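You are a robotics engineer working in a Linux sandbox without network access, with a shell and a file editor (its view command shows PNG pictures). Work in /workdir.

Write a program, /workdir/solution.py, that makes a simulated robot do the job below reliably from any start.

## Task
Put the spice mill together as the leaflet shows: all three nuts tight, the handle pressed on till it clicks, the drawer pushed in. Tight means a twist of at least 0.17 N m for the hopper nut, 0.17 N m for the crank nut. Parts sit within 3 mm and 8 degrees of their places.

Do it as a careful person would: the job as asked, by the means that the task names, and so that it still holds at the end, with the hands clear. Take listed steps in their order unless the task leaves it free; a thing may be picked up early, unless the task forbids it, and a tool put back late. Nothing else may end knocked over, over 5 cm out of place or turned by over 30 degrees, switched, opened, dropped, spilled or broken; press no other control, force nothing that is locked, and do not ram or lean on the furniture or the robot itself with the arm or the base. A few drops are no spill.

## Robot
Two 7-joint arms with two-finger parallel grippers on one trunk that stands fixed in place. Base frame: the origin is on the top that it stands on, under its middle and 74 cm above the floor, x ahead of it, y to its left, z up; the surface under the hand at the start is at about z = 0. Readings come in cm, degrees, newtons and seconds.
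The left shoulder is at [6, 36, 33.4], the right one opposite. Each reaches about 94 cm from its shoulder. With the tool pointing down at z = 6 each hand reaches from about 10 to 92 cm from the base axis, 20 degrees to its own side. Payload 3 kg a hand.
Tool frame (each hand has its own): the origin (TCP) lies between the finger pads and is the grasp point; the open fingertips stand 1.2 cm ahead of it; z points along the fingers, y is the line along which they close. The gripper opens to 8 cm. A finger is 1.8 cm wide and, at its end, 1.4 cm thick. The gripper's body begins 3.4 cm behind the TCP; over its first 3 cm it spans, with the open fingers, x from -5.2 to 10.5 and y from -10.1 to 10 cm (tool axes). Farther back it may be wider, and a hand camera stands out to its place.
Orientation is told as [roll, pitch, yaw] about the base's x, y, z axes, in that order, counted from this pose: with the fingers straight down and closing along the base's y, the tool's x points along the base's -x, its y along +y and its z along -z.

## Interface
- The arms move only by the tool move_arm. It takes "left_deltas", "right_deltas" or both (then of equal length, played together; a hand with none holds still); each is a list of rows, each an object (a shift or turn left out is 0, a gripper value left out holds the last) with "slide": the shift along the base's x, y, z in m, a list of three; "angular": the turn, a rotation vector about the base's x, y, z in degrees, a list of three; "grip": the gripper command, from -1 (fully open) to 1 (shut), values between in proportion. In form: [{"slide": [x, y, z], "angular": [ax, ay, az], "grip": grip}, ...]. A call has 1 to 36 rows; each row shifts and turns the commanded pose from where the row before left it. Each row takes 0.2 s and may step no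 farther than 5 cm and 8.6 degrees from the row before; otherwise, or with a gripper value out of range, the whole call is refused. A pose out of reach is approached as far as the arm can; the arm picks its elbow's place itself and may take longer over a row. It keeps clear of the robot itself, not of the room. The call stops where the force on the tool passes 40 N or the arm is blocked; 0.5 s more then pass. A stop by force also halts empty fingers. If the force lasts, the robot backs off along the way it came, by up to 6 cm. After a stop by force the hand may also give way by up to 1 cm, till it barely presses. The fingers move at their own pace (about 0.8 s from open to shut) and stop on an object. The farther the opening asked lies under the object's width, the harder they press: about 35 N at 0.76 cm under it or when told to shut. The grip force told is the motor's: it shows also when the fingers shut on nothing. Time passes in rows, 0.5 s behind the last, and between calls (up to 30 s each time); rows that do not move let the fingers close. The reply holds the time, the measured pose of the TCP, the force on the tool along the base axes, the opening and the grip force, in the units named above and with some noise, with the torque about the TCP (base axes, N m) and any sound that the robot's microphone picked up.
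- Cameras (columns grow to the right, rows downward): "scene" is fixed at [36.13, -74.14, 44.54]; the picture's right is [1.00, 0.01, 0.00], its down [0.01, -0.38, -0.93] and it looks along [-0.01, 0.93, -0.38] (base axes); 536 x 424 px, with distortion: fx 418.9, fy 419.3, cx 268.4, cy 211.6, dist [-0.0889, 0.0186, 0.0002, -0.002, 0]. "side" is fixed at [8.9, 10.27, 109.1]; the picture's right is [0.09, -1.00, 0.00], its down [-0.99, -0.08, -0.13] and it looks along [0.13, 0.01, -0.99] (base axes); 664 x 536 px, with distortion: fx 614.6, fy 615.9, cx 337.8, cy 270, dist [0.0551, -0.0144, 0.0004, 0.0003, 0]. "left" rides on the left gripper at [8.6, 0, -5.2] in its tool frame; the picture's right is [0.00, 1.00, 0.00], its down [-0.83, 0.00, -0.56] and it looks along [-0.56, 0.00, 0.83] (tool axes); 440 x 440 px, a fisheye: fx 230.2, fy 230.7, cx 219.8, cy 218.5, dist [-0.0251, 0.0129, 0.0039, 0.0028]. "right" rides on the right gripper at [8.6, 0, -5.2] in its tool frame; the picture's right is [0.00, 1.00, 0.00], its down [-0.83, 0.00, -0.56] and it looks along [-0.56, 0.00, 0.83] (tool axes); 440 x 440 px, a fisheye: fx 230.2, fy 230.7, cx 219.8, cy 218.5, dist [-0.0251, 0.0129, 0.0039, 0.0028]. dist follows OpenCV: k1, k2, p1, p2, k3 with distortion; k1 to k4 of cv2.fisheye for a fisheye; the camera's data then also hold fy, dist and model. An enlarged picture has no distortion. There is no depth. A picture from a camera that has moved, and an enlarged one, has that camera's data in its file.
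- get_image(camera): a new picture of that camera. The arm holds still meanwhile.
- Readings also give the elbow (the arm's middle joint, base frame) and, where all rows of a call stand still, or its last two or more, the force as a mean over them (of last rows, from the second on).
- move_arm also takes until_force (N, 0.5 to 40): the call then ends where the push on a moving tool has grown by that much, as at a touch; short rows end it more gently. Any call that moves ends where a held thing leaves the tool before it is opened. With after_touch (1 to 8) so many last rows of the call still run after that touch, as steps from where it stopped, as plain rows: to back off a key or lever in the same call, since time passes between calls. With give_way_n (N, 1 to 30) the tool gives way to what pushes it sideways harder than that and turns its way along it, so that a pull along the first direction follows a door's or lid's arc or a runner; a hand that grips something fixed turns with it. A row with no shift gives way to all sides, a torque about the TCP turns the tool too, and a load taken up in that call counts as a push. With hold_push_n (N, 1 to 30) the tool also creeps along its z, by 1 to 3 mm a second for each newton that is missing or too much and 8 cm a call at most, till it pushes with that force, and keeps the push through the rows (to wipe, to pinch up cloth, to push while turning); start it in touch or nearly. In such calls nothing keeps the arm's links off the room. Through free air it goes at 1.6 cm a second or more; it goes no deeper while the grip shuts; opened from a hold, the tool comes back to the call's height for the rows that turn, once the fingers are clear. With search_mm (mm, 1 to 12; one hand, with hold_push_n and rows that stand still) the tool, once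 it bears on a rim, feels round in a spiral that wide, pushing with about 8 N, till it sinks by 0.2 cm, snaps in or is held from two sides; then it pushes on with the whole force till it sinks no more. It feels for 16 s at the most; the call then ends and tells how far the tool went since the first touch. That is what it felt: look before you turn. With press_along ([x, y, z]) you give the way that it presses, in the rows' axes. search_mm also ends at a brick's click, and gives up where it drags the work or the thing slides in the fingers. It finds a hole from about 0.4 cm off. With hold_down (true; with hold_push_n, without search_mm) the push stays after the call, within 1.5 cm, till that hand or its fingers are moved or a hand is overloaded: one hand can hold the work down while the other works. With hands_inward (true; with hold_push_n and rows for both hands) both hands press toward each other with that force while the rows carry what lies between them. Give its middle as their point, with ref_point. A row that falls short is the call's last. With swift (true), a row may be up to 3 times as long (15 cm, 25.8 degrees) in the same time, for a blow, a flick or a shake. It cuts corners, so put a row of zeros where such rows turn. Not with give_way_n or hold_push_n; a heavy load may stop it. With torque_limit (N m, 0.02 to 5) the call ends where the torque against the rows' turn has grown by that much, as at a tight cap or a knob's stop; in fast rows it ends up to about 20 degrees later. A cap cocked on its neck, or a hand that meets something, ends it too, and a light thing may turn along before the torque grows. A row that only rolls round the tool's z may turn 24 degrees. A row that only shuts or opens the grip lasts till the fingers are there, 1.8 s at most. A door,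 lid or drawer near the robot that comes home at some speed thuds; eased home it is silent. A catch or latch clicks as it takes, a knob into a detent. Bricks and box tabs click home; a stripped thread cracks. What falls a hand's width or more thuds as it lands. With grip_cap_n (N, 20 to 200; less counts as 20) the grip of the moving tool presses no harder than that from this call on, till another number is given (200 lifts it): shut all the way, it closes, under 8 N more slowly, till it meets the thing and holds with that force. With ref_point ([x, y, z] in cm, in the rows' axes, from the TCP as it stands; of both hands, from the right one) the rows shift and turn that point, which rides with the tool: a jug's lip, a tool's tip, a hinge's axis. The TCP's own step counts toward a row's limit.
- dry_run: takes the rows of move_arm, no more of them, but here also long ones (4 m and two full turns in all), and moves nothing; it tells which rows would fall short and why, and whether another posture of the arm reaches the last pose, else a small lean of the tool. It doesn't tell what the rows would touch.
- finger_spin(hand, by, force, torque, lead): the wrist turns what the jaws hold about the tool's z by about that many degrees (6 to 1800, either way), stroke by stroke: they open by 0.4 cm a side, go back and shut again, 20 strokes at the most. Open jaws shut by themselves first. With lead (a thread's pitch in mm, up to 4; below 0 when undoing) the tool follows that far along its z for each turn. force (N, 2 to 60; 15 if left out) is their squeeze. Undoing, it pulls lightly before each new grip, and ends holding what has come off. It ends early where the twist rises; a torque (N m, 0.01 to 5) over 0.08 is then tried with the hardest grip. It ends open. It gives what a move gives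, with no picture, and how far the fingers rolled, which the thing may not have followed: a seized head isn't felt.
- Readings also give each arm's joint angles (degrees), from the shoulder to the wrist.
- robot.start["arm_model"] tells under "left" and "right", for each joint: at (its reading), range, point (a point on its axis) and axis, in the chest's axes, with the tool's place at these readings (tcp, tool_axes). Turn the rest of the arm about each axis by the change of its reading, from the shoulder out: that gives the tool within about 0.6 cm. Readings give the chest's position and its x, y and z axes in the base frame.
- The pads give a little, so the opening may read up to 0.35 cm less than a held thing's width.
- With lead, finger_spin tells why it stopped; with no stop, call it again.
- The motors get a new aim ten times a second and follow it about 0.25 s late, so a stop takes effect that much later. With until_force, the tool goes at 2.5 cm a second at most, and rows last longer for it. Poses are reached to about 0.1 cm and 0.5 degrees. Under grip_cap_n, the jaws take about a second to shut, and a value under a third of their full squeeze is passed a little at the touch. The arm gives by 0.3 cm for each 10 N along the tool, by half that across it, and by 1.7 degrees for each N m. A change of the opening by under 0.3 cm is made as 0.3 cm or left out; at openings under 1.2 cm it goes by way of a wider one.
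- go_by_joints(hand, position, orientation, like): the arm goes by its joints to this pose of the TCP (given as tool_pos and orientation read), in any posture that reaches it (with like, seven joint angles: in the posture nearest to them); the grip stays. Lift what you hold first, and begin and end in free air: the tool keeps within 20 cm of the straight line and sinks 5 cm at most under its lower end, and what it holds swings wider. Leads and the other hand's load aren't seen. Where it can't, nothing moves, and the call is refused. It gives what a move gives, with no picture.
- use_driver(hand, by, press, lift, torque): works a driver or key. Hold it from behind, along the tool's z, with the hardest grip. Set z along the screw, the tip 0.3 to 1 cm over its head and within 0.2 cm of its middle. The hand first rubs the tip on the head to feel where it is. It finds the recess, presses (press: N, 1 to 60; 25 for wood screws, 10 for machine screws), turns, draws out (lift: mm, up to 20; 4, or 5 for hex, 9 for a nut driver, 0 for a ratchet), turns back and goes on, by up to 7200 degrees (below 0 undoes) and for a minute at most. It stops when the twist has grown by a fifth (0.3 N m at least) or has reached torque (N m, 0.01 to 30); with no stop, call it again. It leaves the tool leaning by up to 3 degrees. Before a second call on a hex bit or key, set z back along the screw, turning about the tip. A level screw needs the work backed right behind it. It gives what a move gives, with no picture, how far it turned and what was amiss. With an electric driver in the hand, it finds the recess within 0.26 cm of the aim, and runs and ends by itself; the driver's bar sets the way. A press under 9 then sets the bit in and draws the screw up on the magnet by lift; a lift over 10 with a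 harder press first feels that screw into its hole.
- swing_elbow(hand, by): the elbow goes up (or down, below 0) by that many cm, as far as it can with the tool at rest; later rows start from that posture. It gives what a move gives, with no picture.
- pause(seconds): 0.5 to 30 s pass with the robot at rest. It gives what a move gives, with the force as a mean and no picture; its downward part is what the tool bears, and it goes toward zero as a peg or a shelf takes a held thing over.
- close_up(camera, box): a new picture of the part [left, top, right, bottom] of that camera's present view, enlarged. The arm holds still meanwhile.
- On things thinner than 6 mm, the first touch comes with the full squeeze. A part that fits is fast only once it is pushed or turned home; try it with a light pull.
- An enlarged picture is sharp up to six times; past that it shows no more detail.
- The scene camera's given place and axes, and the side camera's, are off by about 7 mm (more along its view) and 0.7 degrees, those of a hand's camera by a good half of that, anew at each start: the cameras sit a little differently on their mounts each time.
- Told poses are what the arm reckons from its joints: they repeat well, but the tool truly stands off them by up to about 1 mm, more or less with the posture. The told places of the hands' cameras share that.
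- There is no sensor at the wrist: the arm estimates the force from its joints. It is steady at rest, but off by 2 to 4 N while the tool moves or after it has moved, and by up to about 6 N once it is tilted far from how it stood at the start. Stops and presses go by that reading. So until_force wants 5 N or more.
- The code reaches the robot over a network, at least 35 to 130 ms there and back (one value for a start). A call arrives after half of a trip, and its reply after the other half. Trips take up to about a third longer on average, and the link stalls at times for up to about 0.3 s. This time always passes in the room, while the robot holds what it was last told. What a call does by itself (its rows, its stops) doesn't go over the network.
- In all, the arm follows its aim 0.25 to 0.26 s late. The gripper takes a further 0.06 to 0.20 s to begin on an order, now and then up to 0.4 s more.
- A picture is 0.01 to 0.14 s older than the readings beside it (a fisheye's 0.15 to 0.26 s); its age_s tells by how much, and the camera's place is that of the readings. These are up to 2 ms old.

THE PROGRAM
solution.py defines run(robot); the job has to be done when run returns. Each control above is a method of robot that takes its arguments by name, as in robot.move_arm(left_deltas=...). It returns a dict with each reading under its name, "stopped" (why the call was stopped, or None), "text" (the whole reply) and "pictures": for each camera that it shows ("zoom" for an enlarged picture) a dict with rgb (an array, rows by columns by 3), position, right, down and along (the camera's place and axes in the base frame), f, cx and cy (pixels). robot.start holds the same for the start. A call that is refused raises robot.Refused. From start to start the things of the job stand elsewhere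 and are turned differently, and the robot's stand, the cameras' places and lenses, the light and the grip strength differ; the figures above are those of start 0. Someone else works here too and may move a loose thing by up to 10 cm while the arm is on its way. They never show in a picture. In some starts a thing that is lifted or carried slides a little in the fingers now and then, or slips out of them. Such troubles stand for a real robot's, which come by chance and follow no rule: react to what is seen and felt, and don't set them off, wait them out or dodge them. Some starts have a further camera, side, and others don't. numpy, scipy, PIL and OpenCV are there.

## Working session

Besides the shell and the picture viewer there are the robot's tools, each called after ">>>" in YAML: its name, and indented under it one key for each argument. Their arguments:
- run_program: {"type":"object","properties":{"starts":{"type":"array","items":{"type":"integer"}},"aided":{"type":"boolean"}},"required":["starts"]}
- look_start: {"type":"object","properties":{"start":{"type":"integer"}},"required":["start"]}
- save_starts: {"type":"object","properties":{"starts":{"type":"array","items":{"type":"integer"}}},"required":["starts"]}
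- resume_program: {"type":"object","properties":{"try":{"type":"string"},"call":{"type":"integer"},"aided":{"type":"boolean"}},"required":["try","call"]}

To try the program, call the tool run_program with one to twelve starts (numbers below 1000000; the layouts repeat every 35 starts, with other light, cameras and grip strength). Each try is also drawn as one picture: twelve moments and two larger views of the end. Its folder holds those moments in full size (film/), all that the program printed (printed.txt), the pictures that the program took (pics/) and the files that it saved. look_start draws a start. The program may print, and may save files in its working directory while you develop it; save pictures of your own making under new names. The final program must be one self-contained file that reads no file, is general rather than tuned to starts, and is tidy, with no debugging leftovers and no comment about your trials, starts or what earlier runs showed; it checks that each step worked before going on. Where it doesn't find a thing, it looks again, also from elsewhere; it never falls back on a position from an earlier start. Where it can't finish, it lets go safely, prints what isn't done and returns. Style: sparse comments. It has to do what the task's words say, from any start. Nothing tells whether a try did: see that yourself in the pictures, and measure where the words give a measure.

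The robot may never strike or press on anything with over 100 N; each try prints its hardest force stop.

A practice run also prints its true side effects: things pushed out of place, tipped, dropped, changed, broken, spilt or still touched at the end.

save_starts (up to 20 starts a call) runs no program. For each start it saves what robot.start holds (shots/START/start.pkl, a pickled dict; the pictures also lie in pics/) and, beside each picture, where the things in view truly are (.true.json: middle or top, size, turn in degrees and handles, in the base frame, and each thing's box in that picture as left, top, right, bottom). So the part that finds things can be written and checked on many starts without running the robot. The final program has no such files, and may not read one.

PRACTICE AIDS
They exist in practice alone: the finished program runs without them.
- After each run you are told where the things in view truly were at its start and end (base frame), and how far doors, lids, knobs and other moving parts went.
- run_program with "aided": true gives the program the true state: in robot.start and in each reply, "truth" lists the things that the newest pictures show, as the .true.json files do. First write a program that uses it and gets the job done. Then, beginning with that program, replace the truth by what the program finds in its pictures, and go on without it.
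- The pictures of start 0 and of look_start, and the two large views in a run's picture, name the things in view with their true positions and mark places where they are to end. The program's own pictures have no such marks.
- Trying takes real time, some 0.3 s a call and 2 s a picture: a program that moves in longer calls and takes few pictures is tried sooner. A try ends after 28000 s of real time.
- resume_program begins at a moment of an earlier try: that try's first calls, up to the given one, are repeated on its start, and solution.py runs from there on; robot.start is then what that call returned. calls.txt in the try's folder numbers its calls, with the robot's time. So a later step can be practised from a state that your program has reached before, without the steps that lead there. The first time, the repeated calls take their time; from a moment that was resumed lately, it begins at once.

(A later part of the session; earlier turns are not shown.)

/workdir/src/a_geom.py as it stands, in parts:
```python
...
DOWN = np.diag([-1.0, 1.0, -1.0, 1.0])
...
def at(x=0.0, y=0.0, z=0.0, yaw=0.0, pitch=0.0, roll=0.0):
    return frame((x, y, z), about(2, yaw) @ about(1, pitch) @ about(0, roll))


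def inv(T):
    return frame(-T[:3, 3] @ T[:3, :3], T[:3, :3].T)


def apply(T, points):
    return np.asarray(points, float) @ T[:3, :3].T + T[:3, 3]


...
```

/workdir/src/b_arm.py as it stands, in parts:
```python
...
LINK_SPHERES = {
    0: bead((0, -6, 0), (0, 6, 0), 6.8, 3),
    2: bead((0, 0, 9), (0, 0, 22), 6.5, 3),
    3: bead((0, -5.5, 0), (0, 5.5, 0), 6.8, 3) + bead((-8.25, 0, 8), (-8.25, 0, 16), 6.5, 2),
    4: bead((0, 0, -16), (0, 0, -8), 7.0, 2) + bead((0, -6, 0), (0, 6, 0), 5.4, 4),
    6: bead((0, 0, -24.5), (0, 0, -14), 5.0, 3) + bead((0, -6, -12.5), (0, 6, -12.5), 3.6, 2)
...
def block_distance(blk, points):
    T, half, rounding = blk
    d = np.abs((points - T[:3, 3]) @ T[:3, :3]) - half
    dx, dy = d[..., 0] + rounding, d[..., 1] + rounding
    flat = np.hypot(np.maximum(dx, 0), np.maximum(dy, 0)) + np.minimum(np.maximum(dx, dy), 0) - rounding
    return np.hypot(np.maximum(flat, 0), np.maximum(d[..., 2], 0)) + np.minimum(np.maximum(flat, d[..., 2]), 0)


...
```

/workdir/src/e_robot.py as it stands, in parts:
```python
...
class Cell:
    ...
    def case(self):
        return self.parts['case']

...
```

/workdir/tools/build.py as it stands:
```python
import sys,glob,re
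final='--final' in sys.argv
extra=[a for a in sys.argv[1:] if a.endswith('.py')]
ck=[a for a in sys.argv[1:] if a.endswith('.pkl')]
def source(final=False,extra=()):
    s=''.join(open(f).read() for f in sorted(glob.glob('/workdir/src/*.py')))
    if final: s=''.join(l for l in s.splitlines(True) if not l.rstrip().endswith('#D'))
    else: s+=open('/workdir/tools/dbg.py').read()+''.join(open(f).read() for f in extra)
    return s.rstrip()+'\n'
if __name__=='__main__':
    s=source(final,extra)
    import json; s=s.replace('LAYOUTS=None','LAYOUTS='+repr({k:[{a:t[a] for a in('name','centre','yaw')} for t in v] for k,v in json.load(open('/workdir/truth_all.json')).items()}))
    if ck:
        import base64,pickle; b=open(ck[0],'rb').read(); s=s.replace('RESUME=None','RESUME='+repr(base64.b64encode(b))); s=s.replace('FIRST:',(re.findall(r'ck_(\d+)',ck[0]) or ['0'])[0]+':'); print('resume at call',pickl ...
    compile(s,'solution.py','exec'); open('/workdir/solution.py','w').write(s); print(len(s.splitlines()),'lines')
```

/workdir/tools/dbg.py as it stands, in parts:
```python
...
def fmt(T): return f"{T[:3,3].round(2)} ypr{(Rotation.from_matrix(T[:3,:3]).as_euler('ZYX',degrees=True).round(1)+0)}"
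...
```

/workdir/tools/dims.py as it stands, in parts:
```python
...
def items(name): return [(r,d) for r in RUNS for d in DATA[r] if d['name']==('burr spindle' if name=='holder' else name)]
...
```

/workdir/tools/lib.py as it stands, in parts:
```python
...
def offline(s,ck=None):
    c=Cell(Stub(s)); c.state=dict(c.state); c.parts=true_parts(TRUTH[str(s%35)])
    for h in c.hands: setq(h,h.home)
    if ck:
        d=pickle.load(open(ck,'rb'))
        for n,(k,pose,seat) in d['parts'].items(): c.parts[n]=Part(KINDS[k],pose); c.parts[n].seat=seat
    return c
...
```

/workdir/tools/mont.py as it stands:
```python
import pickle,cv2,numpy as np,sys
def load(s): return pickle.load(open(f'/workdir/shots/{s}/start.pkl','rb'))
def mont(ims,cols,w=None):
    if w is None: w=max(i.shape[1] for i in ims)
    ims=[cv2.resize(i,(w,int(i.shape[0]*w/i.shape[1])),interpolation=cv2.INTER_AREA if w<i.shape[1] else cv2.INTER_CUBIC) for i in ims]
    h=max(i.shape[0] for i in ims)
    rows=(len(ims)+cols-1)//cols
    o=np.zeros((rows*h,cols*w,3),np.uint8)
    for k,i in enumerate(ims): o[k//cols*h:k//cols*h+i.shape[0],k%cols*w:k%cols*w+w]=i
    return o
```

```bash
cd /workdir; for s in 11 16; do echo == $s; grep -n -i -e 'STOP' runs/048_start$s/log.txt | grep -v -e 'torque' -e 'grown' | cut -c1-260 | head -30; done; cat tools/dbg.py | sed -n 1,116p
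```

```text
== 11
73:[136s #90] move_arm says ['head pan, tilt: [4.4, 63.9]', "stopped in row 6 (right hand): the force on the tool changed by as much as was asked; the commanded pose now lies on the row's line, as far along as the tool got"]
110:[235s #127] move_arm says ['head pan, tilt: [4.4, 63.9]', "stopped in row 6 (right hand): the force on the tool changed by as much as was asked; the commanded pose now lies on the row's line, as far along as the tool got"]
133:[271s #145] move_arm says ['head pan, tilt: [4.4, 63.9]', 'stopped in row 3 (right hand): the force on the tool passed its limit at 40 N (the readings are from after the stop); the commanded pose is now the measured one']
137:[273s #147] move_arm says ['head pan, tilt: [4.4, 63.9]', 'stopped in row 2 (right hand): the force on the tool passed its limit at 40 N (the readings are from after the stop); the commanded pose is now the measured one']
139:[274s #148] move_arm says ['head pan, tilt: [4.4, 63.9]', 'stopped in row 3 (right hand): the force on the tool passed its limit at 40 N (the readings are from after the stop); the commanded pose is now the measured one']
141:[276s #149] move_arm says ['head pan, tilt: [4.4, 63.9]', 'stopped in row 3 (right hand): the force on the tool passed its limit at 40 N (the readings are from after the stop); the commanded pose is now the measured one']
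144:[277s #150] move_arm says ['head pan, tilt: [4.4, 63.9]', 'stopped in row 3 (right hand): the force on the tool passed its limit at 40 N (the readings are from after the stop); the commanded pose is now the measured one']
146:[279s #151] move_arm says ['head pan, tilt: [4.4, 63.9]', 'stopped in row 3 (right hand): the force on the tool passed its limit at 40 N (the readings are from after the stop); the commanded pose is now the measured one']
150:[281s #153] move_arm says ['head pan, tilt: [4.4, 63.9]', 'stopped in row 2 (right hand): the force on the tool passed its limit at 40 N (the readings are from after the stop); the commanded pose is now the measured one']
152:[282s #154] move_arm says ['head pan, tilt: [4.4, 63.9]', 'stopped in row 3 (right hand): the force on the tool passed its limit at 40 N (the readings are from after the stop); the commanded pose is now the measured one']
156:[284s #156] move_arm says ['head pan, tilt: [4.4, 63.9]', 'stopped in row 2 (right hand): the force on the tool passed its limit at 40 N (the readings are from after the stop); the commanded pose is now the measured one']
158:[285s #157] move_arm says ['head pan, tilt: [4.4, 63.9]', 'stopped in row 3 (right hand): the force on the tool passed its limit at 40 N (the readings are from after the stop); the commanded pose is now the measured one']
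160:[287s #158] move_arm says ['head pan, tilt: [4.4, 63.9]', 'stopped in row 3 (right hand): the force on the tool passed its limit at 40 N (the readings are from after the stop); the commanded pose is now the measured one']
164:[288s #160] move_arm says ['head pan, tilt: [4.4, 63.9]', 'stopped in row 2 (right hand): the force on the tool passed its limit at 40 N (the readings are from after the stop); the commanded pose is now the measured one']
291:[405s #270] move_arm says ['head pan, tilt: [4.4, 63.9]', "stopped in row 14 (right hand): the force on the tool changed by as much as was asked; the commanded pose now lies on the row's line, as far along as the tool got"]
293:[409s #271] move_arm says ['the right tool went since the first touch: [-0.03, -0.11, -1.87]', 'head pan, tilt: [4.4, 63.9]', 'stopped in row 5 (right hand): it sank and bears again, or is held from two sides; the commanded pose is now the measured one']
334:[446s #307] move_arm says ['head pan, tilt: [4.4, 63.9]', "stopped in row 10 (left hand): the force on the tool changed by as much as was asked; the commanded pose now lies on the row's line, as far along as the tool got"]
585:[714s #519] move_arm says ['head pan, tilt: [4.4, 63.9]', "stopped in row 6 (left hand): the force on the tool changed by as much as was asked; the commanded pose now lies on the row's line, as far along as the tool got"]
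587:[719s #520] move_arm says ['the left tool went since the first touch: [0.0, 0.0, -0.01]', 'head pan, tilt: [4.4, 63.9]', 'stopped in row 5 (left hand): it sank and bears again, or is held from two sides; the commanded pose is now the measured one']
774:[928s #672] move_arm says ['head pan, tilt: [4.4, 63.9]', "stopped in row 26 (left hand): the force on the tool changed by as much as was asked; the commanded pose now lies on the row's line, as far along as the tool got"]
817:[965s #711] move_arm says ['head pan, tilt: [4.4, 63.9]', "stopped in row 17 (right hand): the force on the tool changed by as much as was asked; the commanded pose now lies on the row's line, as far along as the tool got"]
861:[1003s #751] move_arm says ['head pan, tilt: [4.4, 63.9]', "stopped in row 10 (left hand): the force on the tool changed by as much as was asked; the commanded pose now lies on the row's line, as far along as the tool got"]
872:[1014s #762] stop right [ 36.76 -11.59  14.1 ] ypr[-45.  75.   0.] [ 15.  24.  -9. 128.  51.  95.  20.] 45 [31.81 -6.64 16.83] ypr[-45.   0.   0.]
1103:[1282s #954] move_arm says ['head pan, tilt: [4.4, 63.9]', "stopped in row 6 (right hand): the force on the tool changed by as much as was asked; the commanded pose now lies on the row's line, as far along as the tool got"]
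1196:[1373s #1036] move_arm says ['head pan, tilt: [4.4, 63.9]', "stopped in row 6 (right hand): the force on the tool changed by as much as was asked; the commanded pose now lies on the row's line, as far along as the tool got"]
1218:[1402s #1058] move_arm says ['head pan, tilt: [4.4, 63.9]', "stopped in row 6 (left hand): the force on the tool changed by as much as was asked; the commanded pose now lies on the row's line, as far along as the tool got"]
1273:[1467s #1109] move_arm says ['head pan, tilt: [4.4, 63.9]', "stopped in row 36 (left hand): the force on the tool changed by as much as was asked; the commanded pose now lies on the row's line, as far along as the tool got"]
== 16
28:[93s #73] go_by_joints says ['stopped (right hand): the held thing left the tool; the commanded pose is now the measured one']
44:[174s #124] move_arm says ['stopped in row 3 (left hand): the force on the tool passed its limit at 40 N (the readings are from after the stop); the commanded pose is now the measured one']
48:[176s #126] move_arm says ['stopped in row 3 (left hand): the force on the tool passed its limit at 40 N (the readings are from after the stop); the commanded pose is now the measured one']
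60:[188s #135] move_arm says ['stopped in row 2 (left hand): the force on the tool passed its limit at 40 N (the readings are from after the stop); the commanded pose is now the measured one']
78:[227s #174] move_arm says ["stopped in row 12 (left hand): the force on the tool changed by as much as was asked; the commanded pose now lies on the row's line, as far along as the tool got"]
126:[348s #283] move_arm says ["stopped in row 10 (left hand): the force on the tool changed by as much as was asked; the commanded pose now lies on the row's line, as far along as the tool got"]
259:[922s #698] move_arm says ["stopped in row 16 (left hand): the force on the tool changed by as much as was asked; the commanded pose now lies on the row's line, as far along as the tool got"]
261:[930s #699] move_arm says ['the left tool went since the first touch: [0.0, 0.05, -0.55]', 'stopped in row 5 (left hand): it sank and bears again, or is held from two sides; the commanded pose is now the measured one']
284:[1008s #763] move_arm says ["stopped in row 9 (left hand): the force on the tool changed by as much as was asked; the commanded pose now lies on the row's line, as far along as the tool got"]
286:[1014s #764] move_arm says ['the left tool went since the first touch: [0.06, -0.13, -0.02]', 'stopped in row 5 (left hand): it sank and bears again, or is held from two sides; the commanded pose is now the measured one']
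291:[1019s #772] stop right [ 33.94 -22.38  14.1 ] ypr[-45.  90.   0.] [-11.  33.   2. 126.  38. 106.  14.] 45 [ 28.99 -17.43  16.86] ypr[-90.   0.   0.]
351:[1336s #980] move_arm says ["stopped in row 6 (right hand): the force on the tool changed by as much as was asked; the commanded pose now lies on the row's line, as far along as the tool got"]
392:[1446s #1075] move_arm says ["stopped in row 36 (right hand): the force on the tool changed by as much as was asked; the commanded pose now lies on the row's line, as far along as the tool got"]

# ---- debugging (not in the final build)
import pickle, time, warnings
warnings.filterwarnings('ignore',message='Gimbal')
np.set_printoptions(suppress=True,linewidth=200)
DBG=dict(n=0,cell=None,save=True)
def fmt(T): return f"{T[:3,3].round(2)} ypr{(Rotation.from_matrix(T[:3,:3]).as_euler('ZYX',degrees=True).round(1)+0)}"
def log(*a):
    c=DBG['cell']; print(f"[{c.state['time_s'] if c else 0:.0f}s #{getattr(c,'ncalls',0)}]",*a,file=open('log.txt','a'))
def overlay(v,items,screens=(),scale=1.0):
    g=np.clip(np.log(.5)/np.log(np.clip(np.median(v.rgb)/255,.05,.9)),.55,1.2)
    im=cv2.resize((255*(v.rgb[:,:,::-1]/255.)**g).astype(np.uint8),None,fx=scale,fy=scale,interpolation=cv2.INTER_CUBIC)
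    for (mesh,T),col in zip(items,itertools.cycle([(255,255,0),(255,0,255),(0,255,0)])):
        p,_=traced(v,mesh,T,screens,130)
        for u in (v.project(apply(T,p))+.5)*scale-.5: cv2.circle(im,tuple((u*16).round().astype(int)),12,col,-1,cv2.LINE_AA,4)
    return im
def dbg(name,v,items=(),screens=(),**more):
    if not DBG['save']: return
    DBG['n']+=1; name=f"d{DBG['n']:03d}_{name.replace(' ','_')}"
    cv2.imwrite(name+'.png',overlay(v,items,screens))
    d=dict(rgb=v.rgb,told=v.told,mount=v.mount,focal=v.focal,centre=v.centre,lens=v.lens,dist=v.dist,poses=[T for _,T in items],**more)
    pickle.dump(d,open(name+'.pkl','wb'))
def mkview(d,mount=None):
    T=d['told']; return View(dict(rgb=d['rgb'],position=T[:3,3],right=T[:3,0],down=T[:3,1],along=T[:3,2],f=d['focal'][0],fy=d['focal'][1],cx=d['centre'][0],cy=d['centre'][1],model=d.get('lens'),dist=d.get('dist')),d.get('mount',np.eye(4)) if mount is None else mount)
def brief(r,h):
    t=[l for l in r['text'].splitlines() if not l.startswith(('left_','right_','chest','time_s','stops so far')) and 'joints allow' not in l]
    return f"pos{r[h+'_tool_pos']} o{r[h+'_orientation']} F{r[h+'_force']} M{r[h+'_moment']} w{r[h+'_width']} g{r[h+'_grip_force']}"
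TRUE={'spice mill case':(CASE,at()),'mill hopper':(HOPPER,at()),'burr spindle':(SPINDLE,at(z=.8)),'spindle holder':(HOLDER,at()),'burr ring':(RING,at()),'spindle collar':(COLLAR,at()),'hopper nut':(NUT,at()),'crank nut':(CAP,at()),'crank handle':(HANDLE,at(-1.75,0,1.4,pitch=94)),'mill crank':(CRANK,at(-3.58)),'mill drawer':(DRAWER,at(0,-3.25)),'mill leaflet':(LEAFLET,at(0,-9.6))}
def true_parts(things):
    P={}
    for t in things:
        k,o=TRUE[t['name']]; n=k.name if k.name not in P else k.name+' 2'
        P[n]=Part(k,at(*t['centre'][:2],0,t['yaw'])@o)
    if 'holder' not in P and 'spindle' in P: P['holder']=Part(HOLDER,P['spindle'].pose@at(z=-.8))
    return P
def dbg_call(cell,control,arguments,reply):
    DBG['cell']=cell; cell.ncalls=getattr(cell,'ncalls',0)+1
    if 'left_tool_pos' in reply:
        t=[l for l in reply['text'].splitlines() if not l.startswith(('left_','right_','chest','time_s','stops so far')) and 'joints allow' not in l]
        if t: log(control,'says',t)
    true_things(cell)
    if 'truth' in reply: DBG['truth']=reply['truth']['things'] if isinstance(reply['truth'],dict) else reply['truth']; moved(cell,DBG['truth'])
def watch(c):
    if 'truth' in DBG and DBG.get('watch',True): c.call('get_image',camera='scene')
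def moved(c,things):
    for t in things:
        k=TRUE.get(t['name'],(0,))[0]; ps=[p for p in c.parts.values() if p.kind is k and p.pose is not None]
        if not ps or any(h.held in ps for h in c.hands) or (t['centre'][2]>5.5 and k not in(SPINDLE,LEAFLET)) or any(p.seat is not None for p in ps if k is not NUT): continue
        d=min(norm((p.middle if k is not LEAFLET else apply(p.pose,(0,9.6,13.3)))[:2]-t['centre'][:2]) for p in ps); key=(t['name'],round(d/3))
        if d>1.6 and key not in DBG.setdefault('seen',set()):
            DBG['seen'].add(key); log('MOVED',t['name'],round(d,1),t['centre'],t['yaw'],t['tilt'],[h.pose[:3,3].round().tolist() for h in c.hands])
def tlog(c,*parts):
    """true places in the case frame (aided runs)"""
    if 'truth' not in DBG: return
    c.call('get_image',camera='scene'); th=DBG['truth']
    cs=[t for t in th if t['name']=='spice mill case']
    for t in th:
        if any(TRUE.get(t['name'],(0,))[0] is p.kind and norm(p.middle-t['centre'])<6 for p in parts):
            C=at(*cs[0]['centre'][:2],0,cs[0]['yaw']) if cs else c.case.pose
            log('  TRUE',t['name'],'rel',apply(inv(C),t['centre']).round(2),'yaw',round(wrap(t['yaw']-yaw_of(C))),'tilt',t['tilt'],t['foot_top_z'])
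KINDS={k.name:k for k in (CASE,HOLDER,SPINDLE,RING,HOPPER,NUT,COLLAR,CRANK,CAP,HANDLE,DRAWER,LEAFLET)}
def checkpoint(c,name):
    if not DBG['save']: return
    c.call('pause',seconds=.5); c.model=getattr(c,'model',None) or {k:c.robot.start[k] for k in('arm_model','chest position')}
    d=dict(model=c.model,lenses={n:dict(rgb=np.zeros((2,2,3),np.uint8),size=v.size,told=v.told,focal=v.focal,centre=v.centre,lens=v.lens,dist=v.dist) for n,v in c.lenses.items()},
           parts={n:(p.kind.name,p.pose,p.seat) for n,p in c.parts.items()},ncalls=c.ncalls,
           hands=[(h.mount,h.home,next((n for n,p in c.parts.items() if p is h.held),None),h.grasp,h.span) for h in c.hands])
    pickle.dump(d,open(f'ck_{name}.pkl','wb')); log('CHECKPOINT',name)
def make_cell(robot):
    if RESUME is None:
        c=Cell(robot); c.model={k:robot.start[k] for k in('arm_model','chest position')}; return c
    import base64; d=pickle.loads(base64.b64decode(RESUME))
    robot.start.update(d['model']); robot.start['pictures']={}
    c=Cell(robot); c.model=d['model']; c.ncalls=d['ncalls']
    for n,l in d['lenses'].items(): c.lenses[n]=mkview(l); c.lenses[n].size=l['size']
    for n,(k,pose,seat) in d['parts'].items(): c.parts[n]=Part(KINDS[k],pose); c.parts[n].seat=seat
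    if c.parts['hopper'].seat is not None: c.case.mesh=MILL.mesh
    for p in c.parts.values():
        if p.kind in(NUT,CAP) and p.seat is not None: p.to_turn=0
    for h,(h.mount,h.home,held,h.grasp,h.span) in zip(c.hands,d['hands']): h.held=c.parts.get(held)
    return c
def layout_truth(robot):
    th=robot.start['truth']; th=th['things'] if isinstance(th,dict) else th
    def d(L): return sum(min(norm(np.array(t['centre'])-u['centre']) for u in L if u['name']==t['name']) for t in th if t['name'] in TRUE and 'holder' not in t['name'])
    k=min(LAYOUTS,key=lambda k:d(LAYOUTS[k])); log('layout',k,round(d(LAYOUTS[k]),1)); return LAYOUTS[k]
LAYOUTS=None
RESUME=None
def true_things(c):
    if not hasattr(c,'things'):
        c.things=layout_truth(c.robot) if 'truth' in c.robot.start and LAYOUTS else []
    return c.things
def dbg_found(o,part,view,first,score,pose):
    if pose is None: return
    c=o.hand.cell; k=part.kind; ok=o.suits(k,pose) if k not in(LEAFLET,) else None
    ps=[p for p in true_parts(true_things(c)).values() if p.kind is k]; err=''
    if ps:
        p=min(ps,key=lambda p:norm(p.middle-apply(pose,k.middle))); d=norm(p.middle-apply(pose,k.middle))
        a=abs(wrap(yaw_of(pose)-yaw_of(p.pose),k.period)) if k.period else angle_between(pose[:3,2],p.pose[:3,2])
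        err=f"{'RIGHT' if d<1.5 else 'FALSE'} off {d:.1f} turned {a:.0f}"
    log('found',k.name,round(first,2),round(score,2),ok,np.round(DBG.get('shares',0),2),err,pose[:2,3].round())
    dbg('far '+k.name,view,[(k.mesh,pose)],o.hand.screens,kind=k.name,tool=o.hand.pose,w=o.hand.width,err=err,score=score)
def dbg_survey(c):
    c.model={k:c.robot.start[k] for k in('arm_model','chest position')}
    T=true_parts(true_things(c)); out=[]
    for n,p in c.parts.items():
        ts=[t for t in T.values() if t.kind is p.kind]
        if not ts: continue
        t=min(ts,key=lambda t:norm(t.middle-p.middle)); k=p.kind; d=norm(t.middle-p.middle)
        a=abs(wrap(yaw_of(t.pose)-yaw_of(p.pose),k.period)) if k.period else angle_between(t.pose[:3,2],p.pose[:3,2])
        if d>.4 or a>5: out.append(f'{n} {d:.1f} {a:.0f}')
    log('SURVEY',out); checkpoint(c,'cal')
def dbg_held(part):
    ts=[t for t in DBG.get('truth',()) if TRUE.get(t['name'],(0,))[0] is part.kind]
    if not ts: return ''
    t=min(ts,key=lambda t:norm(part.middle-t['centre']))
    return f"err {norm(part.middle-t['centre']):.1f} tilt {t['tilt']}/{angle_between(part.pose[:3,2],Z):.0f}"
```

```bash
cd /workdir; for s in 11 16; do echo == $s; grep -e '] drag' -e '] room' -e '] push' runs/048_start$s/log.txt | sed 's/  */ /g' | cut -c1-150 | head -36; done
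```

```text
== 11
[58s #56] room [[27.0, -1.0], [33.0, -7.0]] ['drawer', 'crank']
[93s #73] room [[27.0, -1.0], [33.0, -7.0]] ['drawer', 'crank']
[138s #92] room [[27.0, -1.0], [33.0, -7.0]] ['crank']
[138s #92] push crank right [46.41 -2.26 1.75] ypr[-30. 0. 0.] [43.91 -6.59 1.75] ypr[-30. 0. 0.]
[187s #107] room [[27.0, -1.0], [33.0, -7.0]] ['crank']
[238s #129] room [[27.0, -1.0], [33.0, -7.0]] []
[267s #142] drag pos[27.08, -1.66, 8.63] o[0.1, 0.0, 25.6] F[-9.0, 9.0, 1.8] M[-0.16, 0.23, 0.09] w1.09 g0.0
[268s #143] drag pos[27.78, -2.27, 8.79] o[0.1, 0.0, 25.8] F[-10.6, 8.8, 3.7] M[-0.03, 0.14, 0.0] w1.05 g0.0
[269s #144] drag pos[28.46, -2.99, 8.92] o[0.0, 0.1, 25.6] F[-9.9, 9.0, 3.7] M[-0.14, 0.18, 0.16] w1.09 g0.0
[271s #145] drag pos[29.01, -3.59, 9.0] o[0.2, 0.3, 25.5] F[-1.4, 2.2, -0.3] M[0.13, 0.08, 0.13] w1.39 g0.1
[272s #146] drag pos[29.46, -4.19, 9.06] o[-0.1, 0.2, 25.8] F[-10.9, 5.2, 1.6] M[0.16, 0.4, 0.01] w0.92 g0.0
[273s #147] drag pos[29.48, -4.15, 9.05] o[0.0, 0.2, 25.9] F[-2.4, 2.6, -0.1] M[0.36, 0.21, 0.05] w1.12 g0.0
[274s #148] drag pos[29.8, -4.57, 9.06] o[0.3, 0.2, 25.9] F[-2.1, 4.6, -0.5] M[0.24, 0.2, 0.02] w1.05 g0.0
[276s #149] drag pos[29.95, -4.75, 9.12] o[0.3, 0.2, 25.6] F[-0.9, 1.4, -0.2] M[0.13, 0.19, 0.0] w1.16 g0.0
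[277s #150] drag pos[30.22, -5.04, 9.08] o[0.0, 0.1, 25.6] F[-1.6, 1.5, 0.2] M[0.26, 0.17, 0.02] w1.09 g0.1
[279s #151] drag pos[30.52, -5.37, 9.18] o[0.3, 0.2, 25.9] F[0.6, 3.4, -1.2] M[0.25, 0.3, -0.01] w0.95 g0.0
[280s #152] drag pos[30.85, -5.78, 9.16] o[-0.2, 0.1, 25.7] F[-14.1, 5.7, 6.7] M[-0.05, 0.09, -0.01] w0.24 g0.1
[281s #153] drag pos[30.92, -5.86, 9.15] o[-0.2, 0.1, 25.5] F[0.1, -0.8, -0.6] M[0.1, 0.14, 0.04] w0.2 g0.1
[282s #154] drag pos[31.01, -6.05, 9.18] o[-0.1, 0.3, 25.7] F[-0.5, 0.4, -0.1] M[-0.01, 0.14, -0.04] w0.0 g0.1
[283s #155] drag pos[31.46, -6.33, 9.14] o[0.0, 0.3, 26.0] F[-12.0, 6.9, 4.1] M[-0.07, 0.23, 0.01] w0.0 g0.0
[284s #156] drag pos[31.57, -6.34, 9.13] o[0.0, 0.3, 26.0] F[0.3, 0.4, 0.0] M[0.04, 0.29, 0.01] w0.0 g0.1
[285s #157] drag pos[31.66, -6.5, 9.13] o[0.2, 0.2, 26.3] F[0.3, 1.7, 0.4] M[0.02, 0.3, 0.0] w0.0 g0.1
[287s #158] drag pos[32.13, -6.8, 9.14] o[0.3, -0.2, 26.2] F[-0.7, 0.2, 0.1] M[0.14, 0.26, -0.06] w0.0 g0.1
[288s #159] drag pos[32.18, -6.86, 9.15] o[0.0, 0.2, 26.1] F[-13.1, 7.6, 2.5] M[0.16, 0.34, -0.1] w0.0 g0.0
[288s #160] drag pos[32.22, -6.87, 9.14] o[0.0, 0.2, 26.1] F[-1.3, 1.1, 0.5] M[0.16, 0.27, -0.07] w0.0 g0.1
[289s #161] drag pos[32.24, -6.94, 9.14] o[0.0, -0.1, 26.0] F[-9.3, 4.4, 1.7] M[0.16, 0.33, -0.1] w0.0 g0.0
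== 16
[66s #59] room [[21.0, -10.0], [27.0, -18.0]] ['hopper nut']
[108s #88] room [[21.0, -10.0], [29.0, -18.0]] ['hopper nut']
[148s #108] room [[21.0, -10.0], [29.0, -18.0]] []
[172s #122] drag pos[21.52, -10.61, 8.45] o[-0.4, 0.1, -118.8] F[-10.3, 11.1, 1.0] M[-0.07, 0.07, 0.25] w1.04 g0.1
[173s #123] drag pos[22.27, -11.31, 8.49] o[-0.1, 0.0, -118.8] F[-10.1, 9.6, 0.3] M[0.05, 0.01, -0.01] w1.04 g0.0
[174s #124] drag pos[22.77, -11.68, 8.52] o[0.1, 0.0, -118.7] F[0.7, 0.4, -1.2] M[0.02, 0.03, -0.07] w0.96 g0.2
[175s #125] drag pos[23.11, -12.01, 8.52] o[-0.2, 0.3, -119.1] F[-8.4, 14.2, 5.4] M[0.03, 0.1, 0.11] w0.67 g0.1
[176s #126] drag pos[23.22, -12.21, 8.5] o[-0.3, 0.3, -119.2] F[-2.7, 3.0, 1.3] M[0.11, -0.04, 0.06] w1.07 g0.0
[178s #127] drag pos[23.93, -12.86, 8.66] o[0.1, 0.2, -119.0] F[-3.0, 6.9, 1.2] M[-0.11, 0.07, 0.12] w0.55 g0.0
[180s #128] drag pos[24.46, -13.34, 8.7] o[-0.2, 0.0, -119.1] F[-8.7, 13.0, 3.7] M[-0.08, -0.03, -0.1] w0.41 g0.0
[181s #129] drag pos[25.17, -14.14, 8.74] o[-0.4, 0.1, -119.1] F[-6.4, 10.7, 1.9] M[0.06, 0.18, 0.0] w0.44 g0.0
[182s #130] drag pos[25.86, -14.86, 8.8] o[0.1, 0.0, -118.8] F[-6.9, 8.8, 0.0] M[0.0, 0.08, 0.08] w0.44 g0.0
[183s #131] drag pos[26.6, -15.6, 8.9] o[0.2, 0.0, -118.8] F[-8.2, 10.2, 2.4] M[0.04, 0.13, 0.07] w0.44 g0.1
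[184s #132] drag pos[27.31, -16.36, 9.03] o[-0.2, -0.1, -118.8] F[-8.7, 9.8, -0.1] M[-0.06, -0.11, -0.03] w0.44 g0.0
[186s #133] drag pos[28.01, -17.03, 9.05] o[-0.1, 0.1, -119.1] F[-10.0, 9.6, -0.3] M[-0.04, -0.24, 0.13] w0.44 g0.0
[187s #134] drag pos[28.72, -17.74, 9.14] o[-0.1, 0.0, -119.3] F[-11.5, 9.5, 0.3] M[0.02, -0.19, 0.02] w0.44 g0.1
[188s #135] drag pos[28.87, -17.89, 9.1] o[-0.2, 0.0, -119.3] F[-0.9, 1.0, -2.4] M[-0.12, -0.13, -0.01] w0.3 g0.0
[189s #136] drag pos[29.0, -17.96, 9.11] o[-0.3, 0.1, -119.2] F[-7.5, 12.5, 4.5] M[-0.02, -0.19, 0.03] w0.07 g0.0
[190s #137] drag pos[29.16, -18.16, 9.07] o[0.2, 0.0, -119.0] F[-9.4, 12.6, 3.8] M[-0.12, -0.19, -0.03] w0.04 g0.2
```

```bash
cd /workdir; grep -n -e leaflet runs/048_start4/log.txt | cut -c1-200; sed -n '/^\[504s/,/^\[691s/p' runs/048_start4/log.txt | grep -v found | sed 's/  */ /g' | cut -c1-200 | head -30; grep -n -i leaflet src/d_parts.py; sed -n '/^LEAFLET/,/^$/p' src/d_parts.py; grep -n -e '^40[5-9]' -e '^410' runs/048_start4/calls.txt | cut -c1-300
```

```text
2:[6s #7] found leaflet 0.69 0.69 None 0 RIGHT off 0.5 turned 0 [ 52. -13.]
23:[82s #77] SURVEY ['leaflet 0.5 0', 'handle 0.2 65']
[504s #402] squeeze 0.4
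[504s #402] shift hopper nut right 3.22 [49.03 -5.38 1.54] ypr[-1.3 10. 0. ] [ 40. -42. 0.] ypr[-30. 0. 0.]
[540s #408] sight hopper nut 0.72 [48.96 -5.39 -0. ] ypr[-1.3 0. 0. ] moved [-0.01 -0.01 0. ] ypr[0. 0. 0.]
[543s #410] move_arm says ["stopped in row 6 (right hand): the force on the tool changed by as much as was asked; the commanded pose now lies on the row's line, as far along as the tool got"]
[543s #410] FAILED the fingers do not get to the hopper nut
[557s #424] shift hopper nut left 3.97 [48.99 -5.36 1.54] ypr[19.6 10. 0. ] [ 24. -24. 0.] ypr[-30. 0. 0.]
[569s #428] sight hopper nut 0.68 [48.97 -5.33 -0. ] ypr[-0.4 0. 0. ] moved [0.03 0.05 0. ] ypr[0. 0. 0.]
[573s #430] move_arm says ["stopped in row 6 (left hand): the force on the tool changed by as much as was asked; the commanded pose now lies on the row's line, as far along as the tool got"]
[573s #430] FAILED the fingers do not get to the hopper nut
[583s #442] shift hopper nut left 4.42 [48.99 -5.39 1.54] ypr[-19.8 10. 0. ] [ 24. -24. 0.] ypr[0. 0. 0.]
[595s #446] sight hopper nut 0.73 [49.01 -5.37 -0. ] ypr[0.2 0. 0. ] moved [ 0.07 0.01 -0. ] ypr[0. 0. 0.]
[599s #448] move_arm says ["stopped in row 6 (left hand): the force on the tool changed by as much as was asked; the commanded pose now lies on the row's line, as far along as the tool got"]
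[599s #448] FAILED the fingers do not get to the hopper nut
[607s #458] shift hopper nut right 5.23 [49.03 -5.36 1.54] ypr[21.9 10. 0. ] [ 40. -42. 0.] ypr[-30. 0. 0.]
[625s #465] sight hopper nut 0.72 [48.99 -5.31 -0. ] ypr[1.9 0. 0. ] moved [0.02 0.07 0. ] ypr[0. 0. 0.]
[629s #467] move_arm says ["stopped in row 7 (right hand): the force on the tool changed by as much as was asked; the commanded pose now lies on the row's line, as far along as the tool got"]
[629s #467] FAILED the fingers do not get to the hopper nut
[640s #479] shift hopper nut right 5.25 [48.98 -5.32 1.54] ypr[-22.7 10. 0. ] [ 40. -42. 0.] ypr[-30. 0. 0.]
[653s #483] sight hopper nut 0.72 [49.01 -5.39 -0. ] ypr[-2.7 0. 0. ] moved [ 0.09 -0.09 -0. ] ypr[0. 0. 0.]
[656s #485] move_arm says ["stopped in row 7 (right hand): the force on the tool changed by as much as was asked; the commanded pose now lies on the row's line, as far along as the tool got"]
[656s #485] FAILED the fingers do not get to the hopper nut
[669s #498] shift hopper nut left 5.94 [48.99 -5.37 1.54] ypr[21. 10. 0.] [ 24. -24. 0.] ypr[-30. 0. 0.]
[681s #502] sight hopper nut 0.68 [48.96 -5.33 -0. ] ypr[1. 0. 0.] moved [ 0.03 0.06 -0. ] ypr[0. 0. 0.]
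[690s #510] gripped pos[49.03, -5.44, 1.93] o[-0.1, 11.2, 20.9] F[-5.5, -1.3, 37.6] M[-0.67, 2.75, -0.22] w2.41 g26.1
[691s #511] FAILED the left hand did not get there: out of reach
64:def leaflet_mesh():
163:LEAFLET = Kind('leaflet', WALNUT, leaflet_mesh(),
LEAFLET = Kind('leaflet', WALNUT, leaflet_mesh(),
               [block(SHEET @ at(0, 15.2, -1), (21.5, 15.8, 1.4)), slab(15, 5, 0, 12, y=15)])

405:405 539.0 s go_by_joints
406:406 540.0 s go_by_joints
407:407 540.1 s get_image
408:408 540.2 s close_up
409:409 541.2 s move_arm
410:410 543.4 s move_arm
```

```bash
cd /workdir/tools; cat > t_a.py <<'EOF'
from lib import *
c=offline(4,'/workdir/runs/048_start4/ck_5.pkl')
T=at(49.03,-5.44,1.93,20.9,11.2,-.1)@DOWN
S=np.array(LINK_SPHERES[6]); P=apply(T,S[:,:3])
print(fmt(c.case.pose),fmt(c.parts['leaflet'].pose))
for n,p in c.parts.items():
    for b in p.blocks:
        d=block_distance(b,P)-S[:,3]; k=d.argmin()
        if d[k]<1.5: print(n,b[1],S[k],d[k].round(2),apply(inv(c.case.pose),P[k]).round(2))
# case top edge in tool frame
C=c.case.pose
for pt in [(8.7,5.5,8.6),(7.5,5.5,8.6),(6.5,5.5,8.6),(5,5.5,8.6),(8.7,4,8.6),(8.7,2,8.6)]: print(pt,apply(inv(T)@C,pt).round(2))
EOF
OMP_NUM_THREADS=1 timeout 500 python3 t_a.py; sed -n '/^def gripper_mesh/,/^$/p' ../src/*.py; sed -n '/^CASE/,/^LEAFLET/p' ../src/d_parts.py
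```

```text
[36.19  0.47  0.02] ypr[-88.   0.   0.] [ 52.08 -13.45   0.  ] ypr[-93.2   0.    0. ]
leaflet [21.5 15.8  1.4] [-0.9 -9.2 -4.3  0.9] -0.02 [14.5  17.22  5.97]
case [8.7 5.5 4.3] [ 9.2  0.5 -6.6  1.6] -0.03 [ 8.38  5.13 10.17]
(8.7, 5.5, 8.6) [ 8.65  0.08 -5.11]
(7.5, 5.5, 8.6) [ 8.27  1.22 -5.18]
(6.5, 5.5, 8.6) [ 7.95  2.16 -5.25]
(5, 5.5, 8.6) [ 7.48  3.58 -5.34]
(8.7, 4, 8.6) [10.04  0.57 -4.83]
(8.7, 2, 8.6) [11.9   1.21 -4.46]
def gripper_mesh(width):
    fingers = [prism(oblong(hx, hy, y=side * (width / 2 + y)), low, high) for side in (-1, 1)
               for hx, hy, y, low, high in ((1.0, 0.72, 0.66, -0.7, 1.25), (1.15, 0.8, 1.5, -1.8, -0.6), (1.2, 1.0, 1.9, -4, -1.7))]
    return Mesh(*fingers, prism(oblong(2.1, 10.2), -9, -3.3))

CASE_TOP, BEARING, STUD_X, STUD_TOP, FRONT, SILL = 8.6, 6.42, 7.2, 10.5, -5.49, 1.0
SHEET, IN_HOLDER = at(z=0.25, roll=60), at(z=0.8)


def on_front(half_width, low, high):
    return apply(at(0, FRONT, roll=90), lifted(oblong(half_width, (high - low) / 2, y=(high + low) / 2), 0))


def case_mesh():
    corner = heading((8.65, -FRONT))
    angles = np.sort(np.r_[0:360:10, corner, 180 - corner, 180 + corner, 360 - corner])
    body = polygon(angles, [(0, 8.65), (90, -FRONT), (180, 8.65), (270, -FRONT)])
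    pocket, bore = regular(angles, 6, 2.15), 1.7 * unit(body)
    wood = stack((0.9 * body, SILL), (body, SILL), (body, CASE_TOP), (pocket * 1.043, CASE_TOP),
                 (pocket, CASE_TOP - 0.1), (pocket, 6.9), (bore, 6.9), (bore, 5.5))
    studs = [lathe((0.3, CASE_TOP), (0.3, STUD_TOP - 0.1), (0.22, STUD_TOP), (0, STUD_TOP), x=x, count=16)
             for x in (STUD_X, -STUD_X)]
    return Mesh(prism(oblong(9.49, 6.6, 0.3), 0.2, 0.8), wood, prism(oblong(2.5, 0.81), 5.6, BEARING), *studs,
                marks=[lifted(circle(0.48), BEARING), lifted(pocket, CASE_TOP - 0.1),
                       on_front(4.28, SILL, 4.55), on_front(4.0, 4.95, 6.55)])


def hopper_mesh():
    quarter = np.array([(8.7, 0.84), (8.62, 1.13), (8.42, 1.38), (8.16, 1.53), (2.9, 2.85)])
    half = np.r_[quarter, quarter[::-1] * (-1, 1)]
    holes = [lifted(circle(0.36, x, 16), 0.47) for x in (STUD_X, -STUD_X)]
    bowl = lathe((2.85, 0.47), (2.76, 0.47), (3.6, 4.5), (3.3, 4.5), (2.46, 0.47))
    return Mesh(prism(np.r_[half, -half], 0, 0.47), bowl,
                marks=[lifted(oblong(3.18, 0.9), 4.5), lifted(circle(0.55), 4.5), *holes])


def spindle_mesh():
    return Mesh(lathe((0, 0), (0.25, 0), (0.33, 0.1), (0.33, 0.95), (1.3, 0.95), (1.3, 1.62), (0.665, 3.58),
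                      (0.5, 3.58), (0.5, 8.9), (0, 8.9), count=24),
                prism(oblong(0.354, 0.354), 8.9, 9.68),
                lathe((0.293, 9.68), (0.293, 10.7), (0.21, 10.78), (0, 10.78), count=16))


def ring_mesh():
    flats = regular(np.arange(0, 360, 10), 6, 2.1)
    return Mesh(stack((0.9 * flats, 0), (flats, 0), (flats, 2.4), (circle(1.65), 2.4), (circle(1.28), 1.2),
                      (circle(1.45), 0), (0.9 * flats, 0)))


def crank_mesh():
    hub, tip = oblong(4.63, 0.89, 0.42, 3.59), oblong(4.63, 0.89, 0.7, 3.59)
    return Mesh(prism(np.r_[tip[:6], hub[6:18], tip[18:]], 0, 0.78),
                lathe((0.4, 0.78), (0.4, 2.28), (0.3, 2.38), (0, 2.38), x=STUD_X, count=16),
                marks=[lifted(oblong(0.385, 0.385), 0.78)])


def drawer_mesh():
    outer, inner = oblong(4.17, 4.7, 0.25, y=4.7), oblong(3.85, 4.38, 0.05, y=4.7)
    middle = 0 * outer + (0, 4.7)
    knob = lathe((0.45, 0), (0.45, 0.8), (0.87, 1.18), (0.87, 1.98), (0, 1.98), count=24)
    return Mesh(stack((middle, 0), (outer, 0), (outer, 3.25), (inner, 3.25), (inner, 0.4), (middle, 0.4)),
                prism(oblong(4.78, 0.37, y=-0.5), 0, 3.75), apply(at(0, -0.87, 1.92, roll=90), knob))


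def leaflet_mesh():
    panels = [lifted(oblong(4.3, 3.0, x=15.3, y=4.8), 0), lifted(oblong(4.9, 2.3, x=5.1, y=20.7), 0)]
    return Mesh(apply(SHEET, prism(oblong(21, 15.2, y=15.2), -0.1, 0)), marks=apply(SHEET, panels))


def washer(radius, hole, height, bevel):
    return Mesh(lathe((0.9, 0), (radius - bevel, 0), (radius, bevel), (radius, height - bevel),
                      (radius - bevel, height), (hole, height), (hole, 0), (0.9, 0)))


def post(radius, low, high, x=0.0, y=0.0):
    return block(at(x, y, (low + high) / 2), (radius, radius, (high - low) / 2), radius)


def slab(hx, hy, low, high, x=0.0, y=0.0):
    return block(at(x, y, (low + high) / 2), (hx, hy, (high - low) / 2))


def across(width, z, yaws=range(0, 360, 20), x=0.0, y=0.0):
    """Holds (frame, width): the pads meet at the frame's origin, closing along its y."""
    return [(at(x, y, z, yaw), width) for yaw in yaws]


def endwise(width):
    return [(at(z=width / 2, roll=roll), width) for roll in (90, -90)]


class Kind:
    """A part's shape and how it is handled.

    The mesh is to see it by, the blocks to avoid it and the spheres to carry it. A turn by period maps it on
    itself (0: any turn). It is fitted by one of its holds and may be shifted about by the spare ones too.
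    Besides upright it can lie in the rests given as (pitch, roll). The jaws open by play round it, and it counts
    as seen where a share sure of its outline shows.
    """

    def __init__(self, name, tint, mesh, blocks, spheres=(), period=360, holds=(), spare=(), rests=(), play=1.6, sure=0.42):
        self.name, self.tint, self.mesh, self.blocks, self.period = name, tint, mesh, blocks, period
        self.play, self.sure = play, sure
        self.holds, self.spare = list(holds), list(spare)
        self.spheres = np.array(spheres, float).reshape(-1, 4)
        self.middle = (mesh.points.min(0) + mesh.points.max(0)) / 2
        self.radius = norm(mesh.points - self.middle).max()
        self.rests = []
        for pitch, roll in ((0, 0), *rests):
            T = at(pitch=pitch, roll=roll)
            foot = apply(T, mesh.points)[:, 2].min() if pitch or roll else 0
            self.rests.append(shifted(T, -np.r_[apply(T, self.middle)[:2], foot]))

    def spread(self, width):
        return min(width + self.play, 8)


# A colour against the table's: log ratios of red to green and of green to blue, the greatest brightness, and the
# share of a part that shows it at the least.
Tint = collections.namedtuple('Tint', 'red yellow bright share')
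WALNUT, BEECH, RED = Tint(0.29, 0.2, 0, 0.25), Tint(0.16, 0.26, 0.4, 0.55), Tint(0.7, 0.03, 0.3, 0.15)
BRASS, GREEN = Tint(0.2, 0.66, 2, 0.2), Tint(-0.42, 0.3, 0, 0.5)
STEEL, IRON, BLACK = Tint(0, 0, 2, 0.8), Tint(0, 0, -0.3, 0.35), Tint(0, 0, -0.6, 0.5)

CASE = Kind('case', WALNUT, case_mesh(),
            [slab(9.5, 6.6, 0, SILL), slab(8.7, 5.5, 0, CASE_TOP), post(0.3, 8, STUD_TOP, STUD_X),
             post(0.3, 8, STUD_TOP, -STUD_X)], sure=0.3)
HOLDER = Kind('holder', BEECH, Mesh(prism(oblong(3, 3), 0, 1.8)), [slab(3, 3, 0, 1.8)], period=90)
SPINDLE = Kind('spindle', STEEL, spindle_mesh(), [post(1.3, 1, 3), post(0.5, 0, 9), post(0.35, 9, 10.8)],
               [(0, 0, 1.5, 1.5)] + bead((0, 0, 4), (0, 0, 10), 0.7, 4), 90,
               across(1.0, 7.65, range(0, 360, 30)), rests=[(96.3, 0)], sure=0.33)
RING = Kind('burr ring', IRON, ring_mesh(), [post(2.4, 0, 2.4)], [(*p, 1.2, 1.2) for p in circle(1.3, count=6)], 60,
            across(4.2, 2.35, range(30, 360, 60)), across(4.8, 1.2, range(0, 360, 60)) + endwise(2.4),
            [(90, 0), (180, 0)])
HOPPER = Kind('hopper', RED, hopper_mesh(), [slab(8.7, 1.9, 0, 0.5), slab(5.5, 2.8, 0, 0.5), post(3.6, 0, 4.5)],
              [(0, 0, 3.3, 3.3)] + [(x, y, 1, 1) for x in (-7.8, -5.5, 5.5, 7.8) for y in (-1, 1)], 180,
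              across(1.8, 4.3, (0, 180)) + across(7.0, 4.4), rests=[(0, 99.5), (180, 0)], play=0.9)
NUT = Kind('hopper nut', BRASS, washer(1.25, 0.32, 1.3, 0.07), [post(1.25, 0, 1.3)], [(0, 0, 1.2, 1.2)], 0,
           across(2.4, 1.0), endwise(1.3), [(90, 0)])
COLLAR = Kind('collar', GREEN, washer(1.2, 0.535, 1.1, 0.06), [post(1.2, 0, 1.1)], [(0, 0, 1.2, 1.2)], 0,
              across(2.35, 1.0), endwise(1.1), [(90, 0)])
CRANK = Kind('crank', STEEL, crank_mesh(), [slab(4.65, 0.9, 0, 0.8, 3.6), post(0.4, 0, 2.4, STUD_X)],
             bead((-0.2, 0, 0.9), (7.4, 0, 0.9), 0.9, 6), 360, across(1.78, 1.0, (0, 180), x=1.6),
             [(at(x, 0, 0.5, yaw), 1.78) for x in (0.2, 4, 6) for yaw in (0, 180)]
             + [(at(4, 0, 0.39, roll=roll), 0.78) for roll in (90, -90)],
             [(0, 90), (0, -90), (-11.4, 180)], sure=0.35)
CAP = Kind('crank nut', BLACK, Mesh(lathe((0, 1.4), (0.32, 1.4), (0.32, 0), (1.23, 0), (1.23, 1.24), (1.11, 1.68),
                                   (0.65, 1.9), (0, 2.0)), marks=[lifted(circle(1.11), 1.68)]),
           [post(1.25, 0, 2)], [(0, 0, 1.25, 1.25)], 0, across(2.4, 1.0), across(2.35, 2.2) + endwise(2.0),
           [(90, 0), (180, 0)])
HANDLE = Kind('handle', BEECH, Mesh(lathe((0, 1.7), (0.41, 1.7), (0.41, 0), (0.95, 0), (1.19, 0.8), (1.295, 1.9),
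                                   (1.28, 2.97), (0.76, 3.47), (0, 3.49))),
              [post(1.3, 0, 3.5)], [(0, 0, 1.2, 1.15), (0, 0, 2.3, 1.25)], 0,
              across(2.6, 2.3), endwise(3.5), [(94, 0), (180, 0)])
DRAWER = Kind('drawer', BEECH, drawer_mesh(),
              [slab(4.2, 4.7, 0, 3.3, y=4.7), slab(4.8, 0.45, 0, 3.8, y=-0.45), slab(0.9, 1, 1, 2.8, y=-1.9)],
              [(x, y, 1.8, 1.8) for x in (-3, 0, 3) for y in (0.5, 3, 5.5, 8)], 360,
              across(1.74, 1.35, (90, 270), y=-2.05) + across(0.32, 2.3, (90, 270), 4, 2.3)
              + across(0.32, 2.3, (90, 270), -4, 2.3), across(0.32, 2.3, (0, 180), 0, 9.24), [(90, 0), (-90, 0), (180, 0)],
              sure=0.33)
MILL = Kind('mill', WALNUT, CASE.mesh.joined(HOPPER.mesh, at(z=CASE_TOP)),
            CASE.blocks + [post(3.6, 8, 13.1), post(1.3, 8, 17.2), slab(8.5, 1.3, 8, 10.5),
                           slab(4.2, 0.9, 14.3, 15.2, 4), post(1.35, 15, 18.6, STUD_X)])
LEAFLET = Kind('leaflet', WALNUT, leaflet_mesh(),
```

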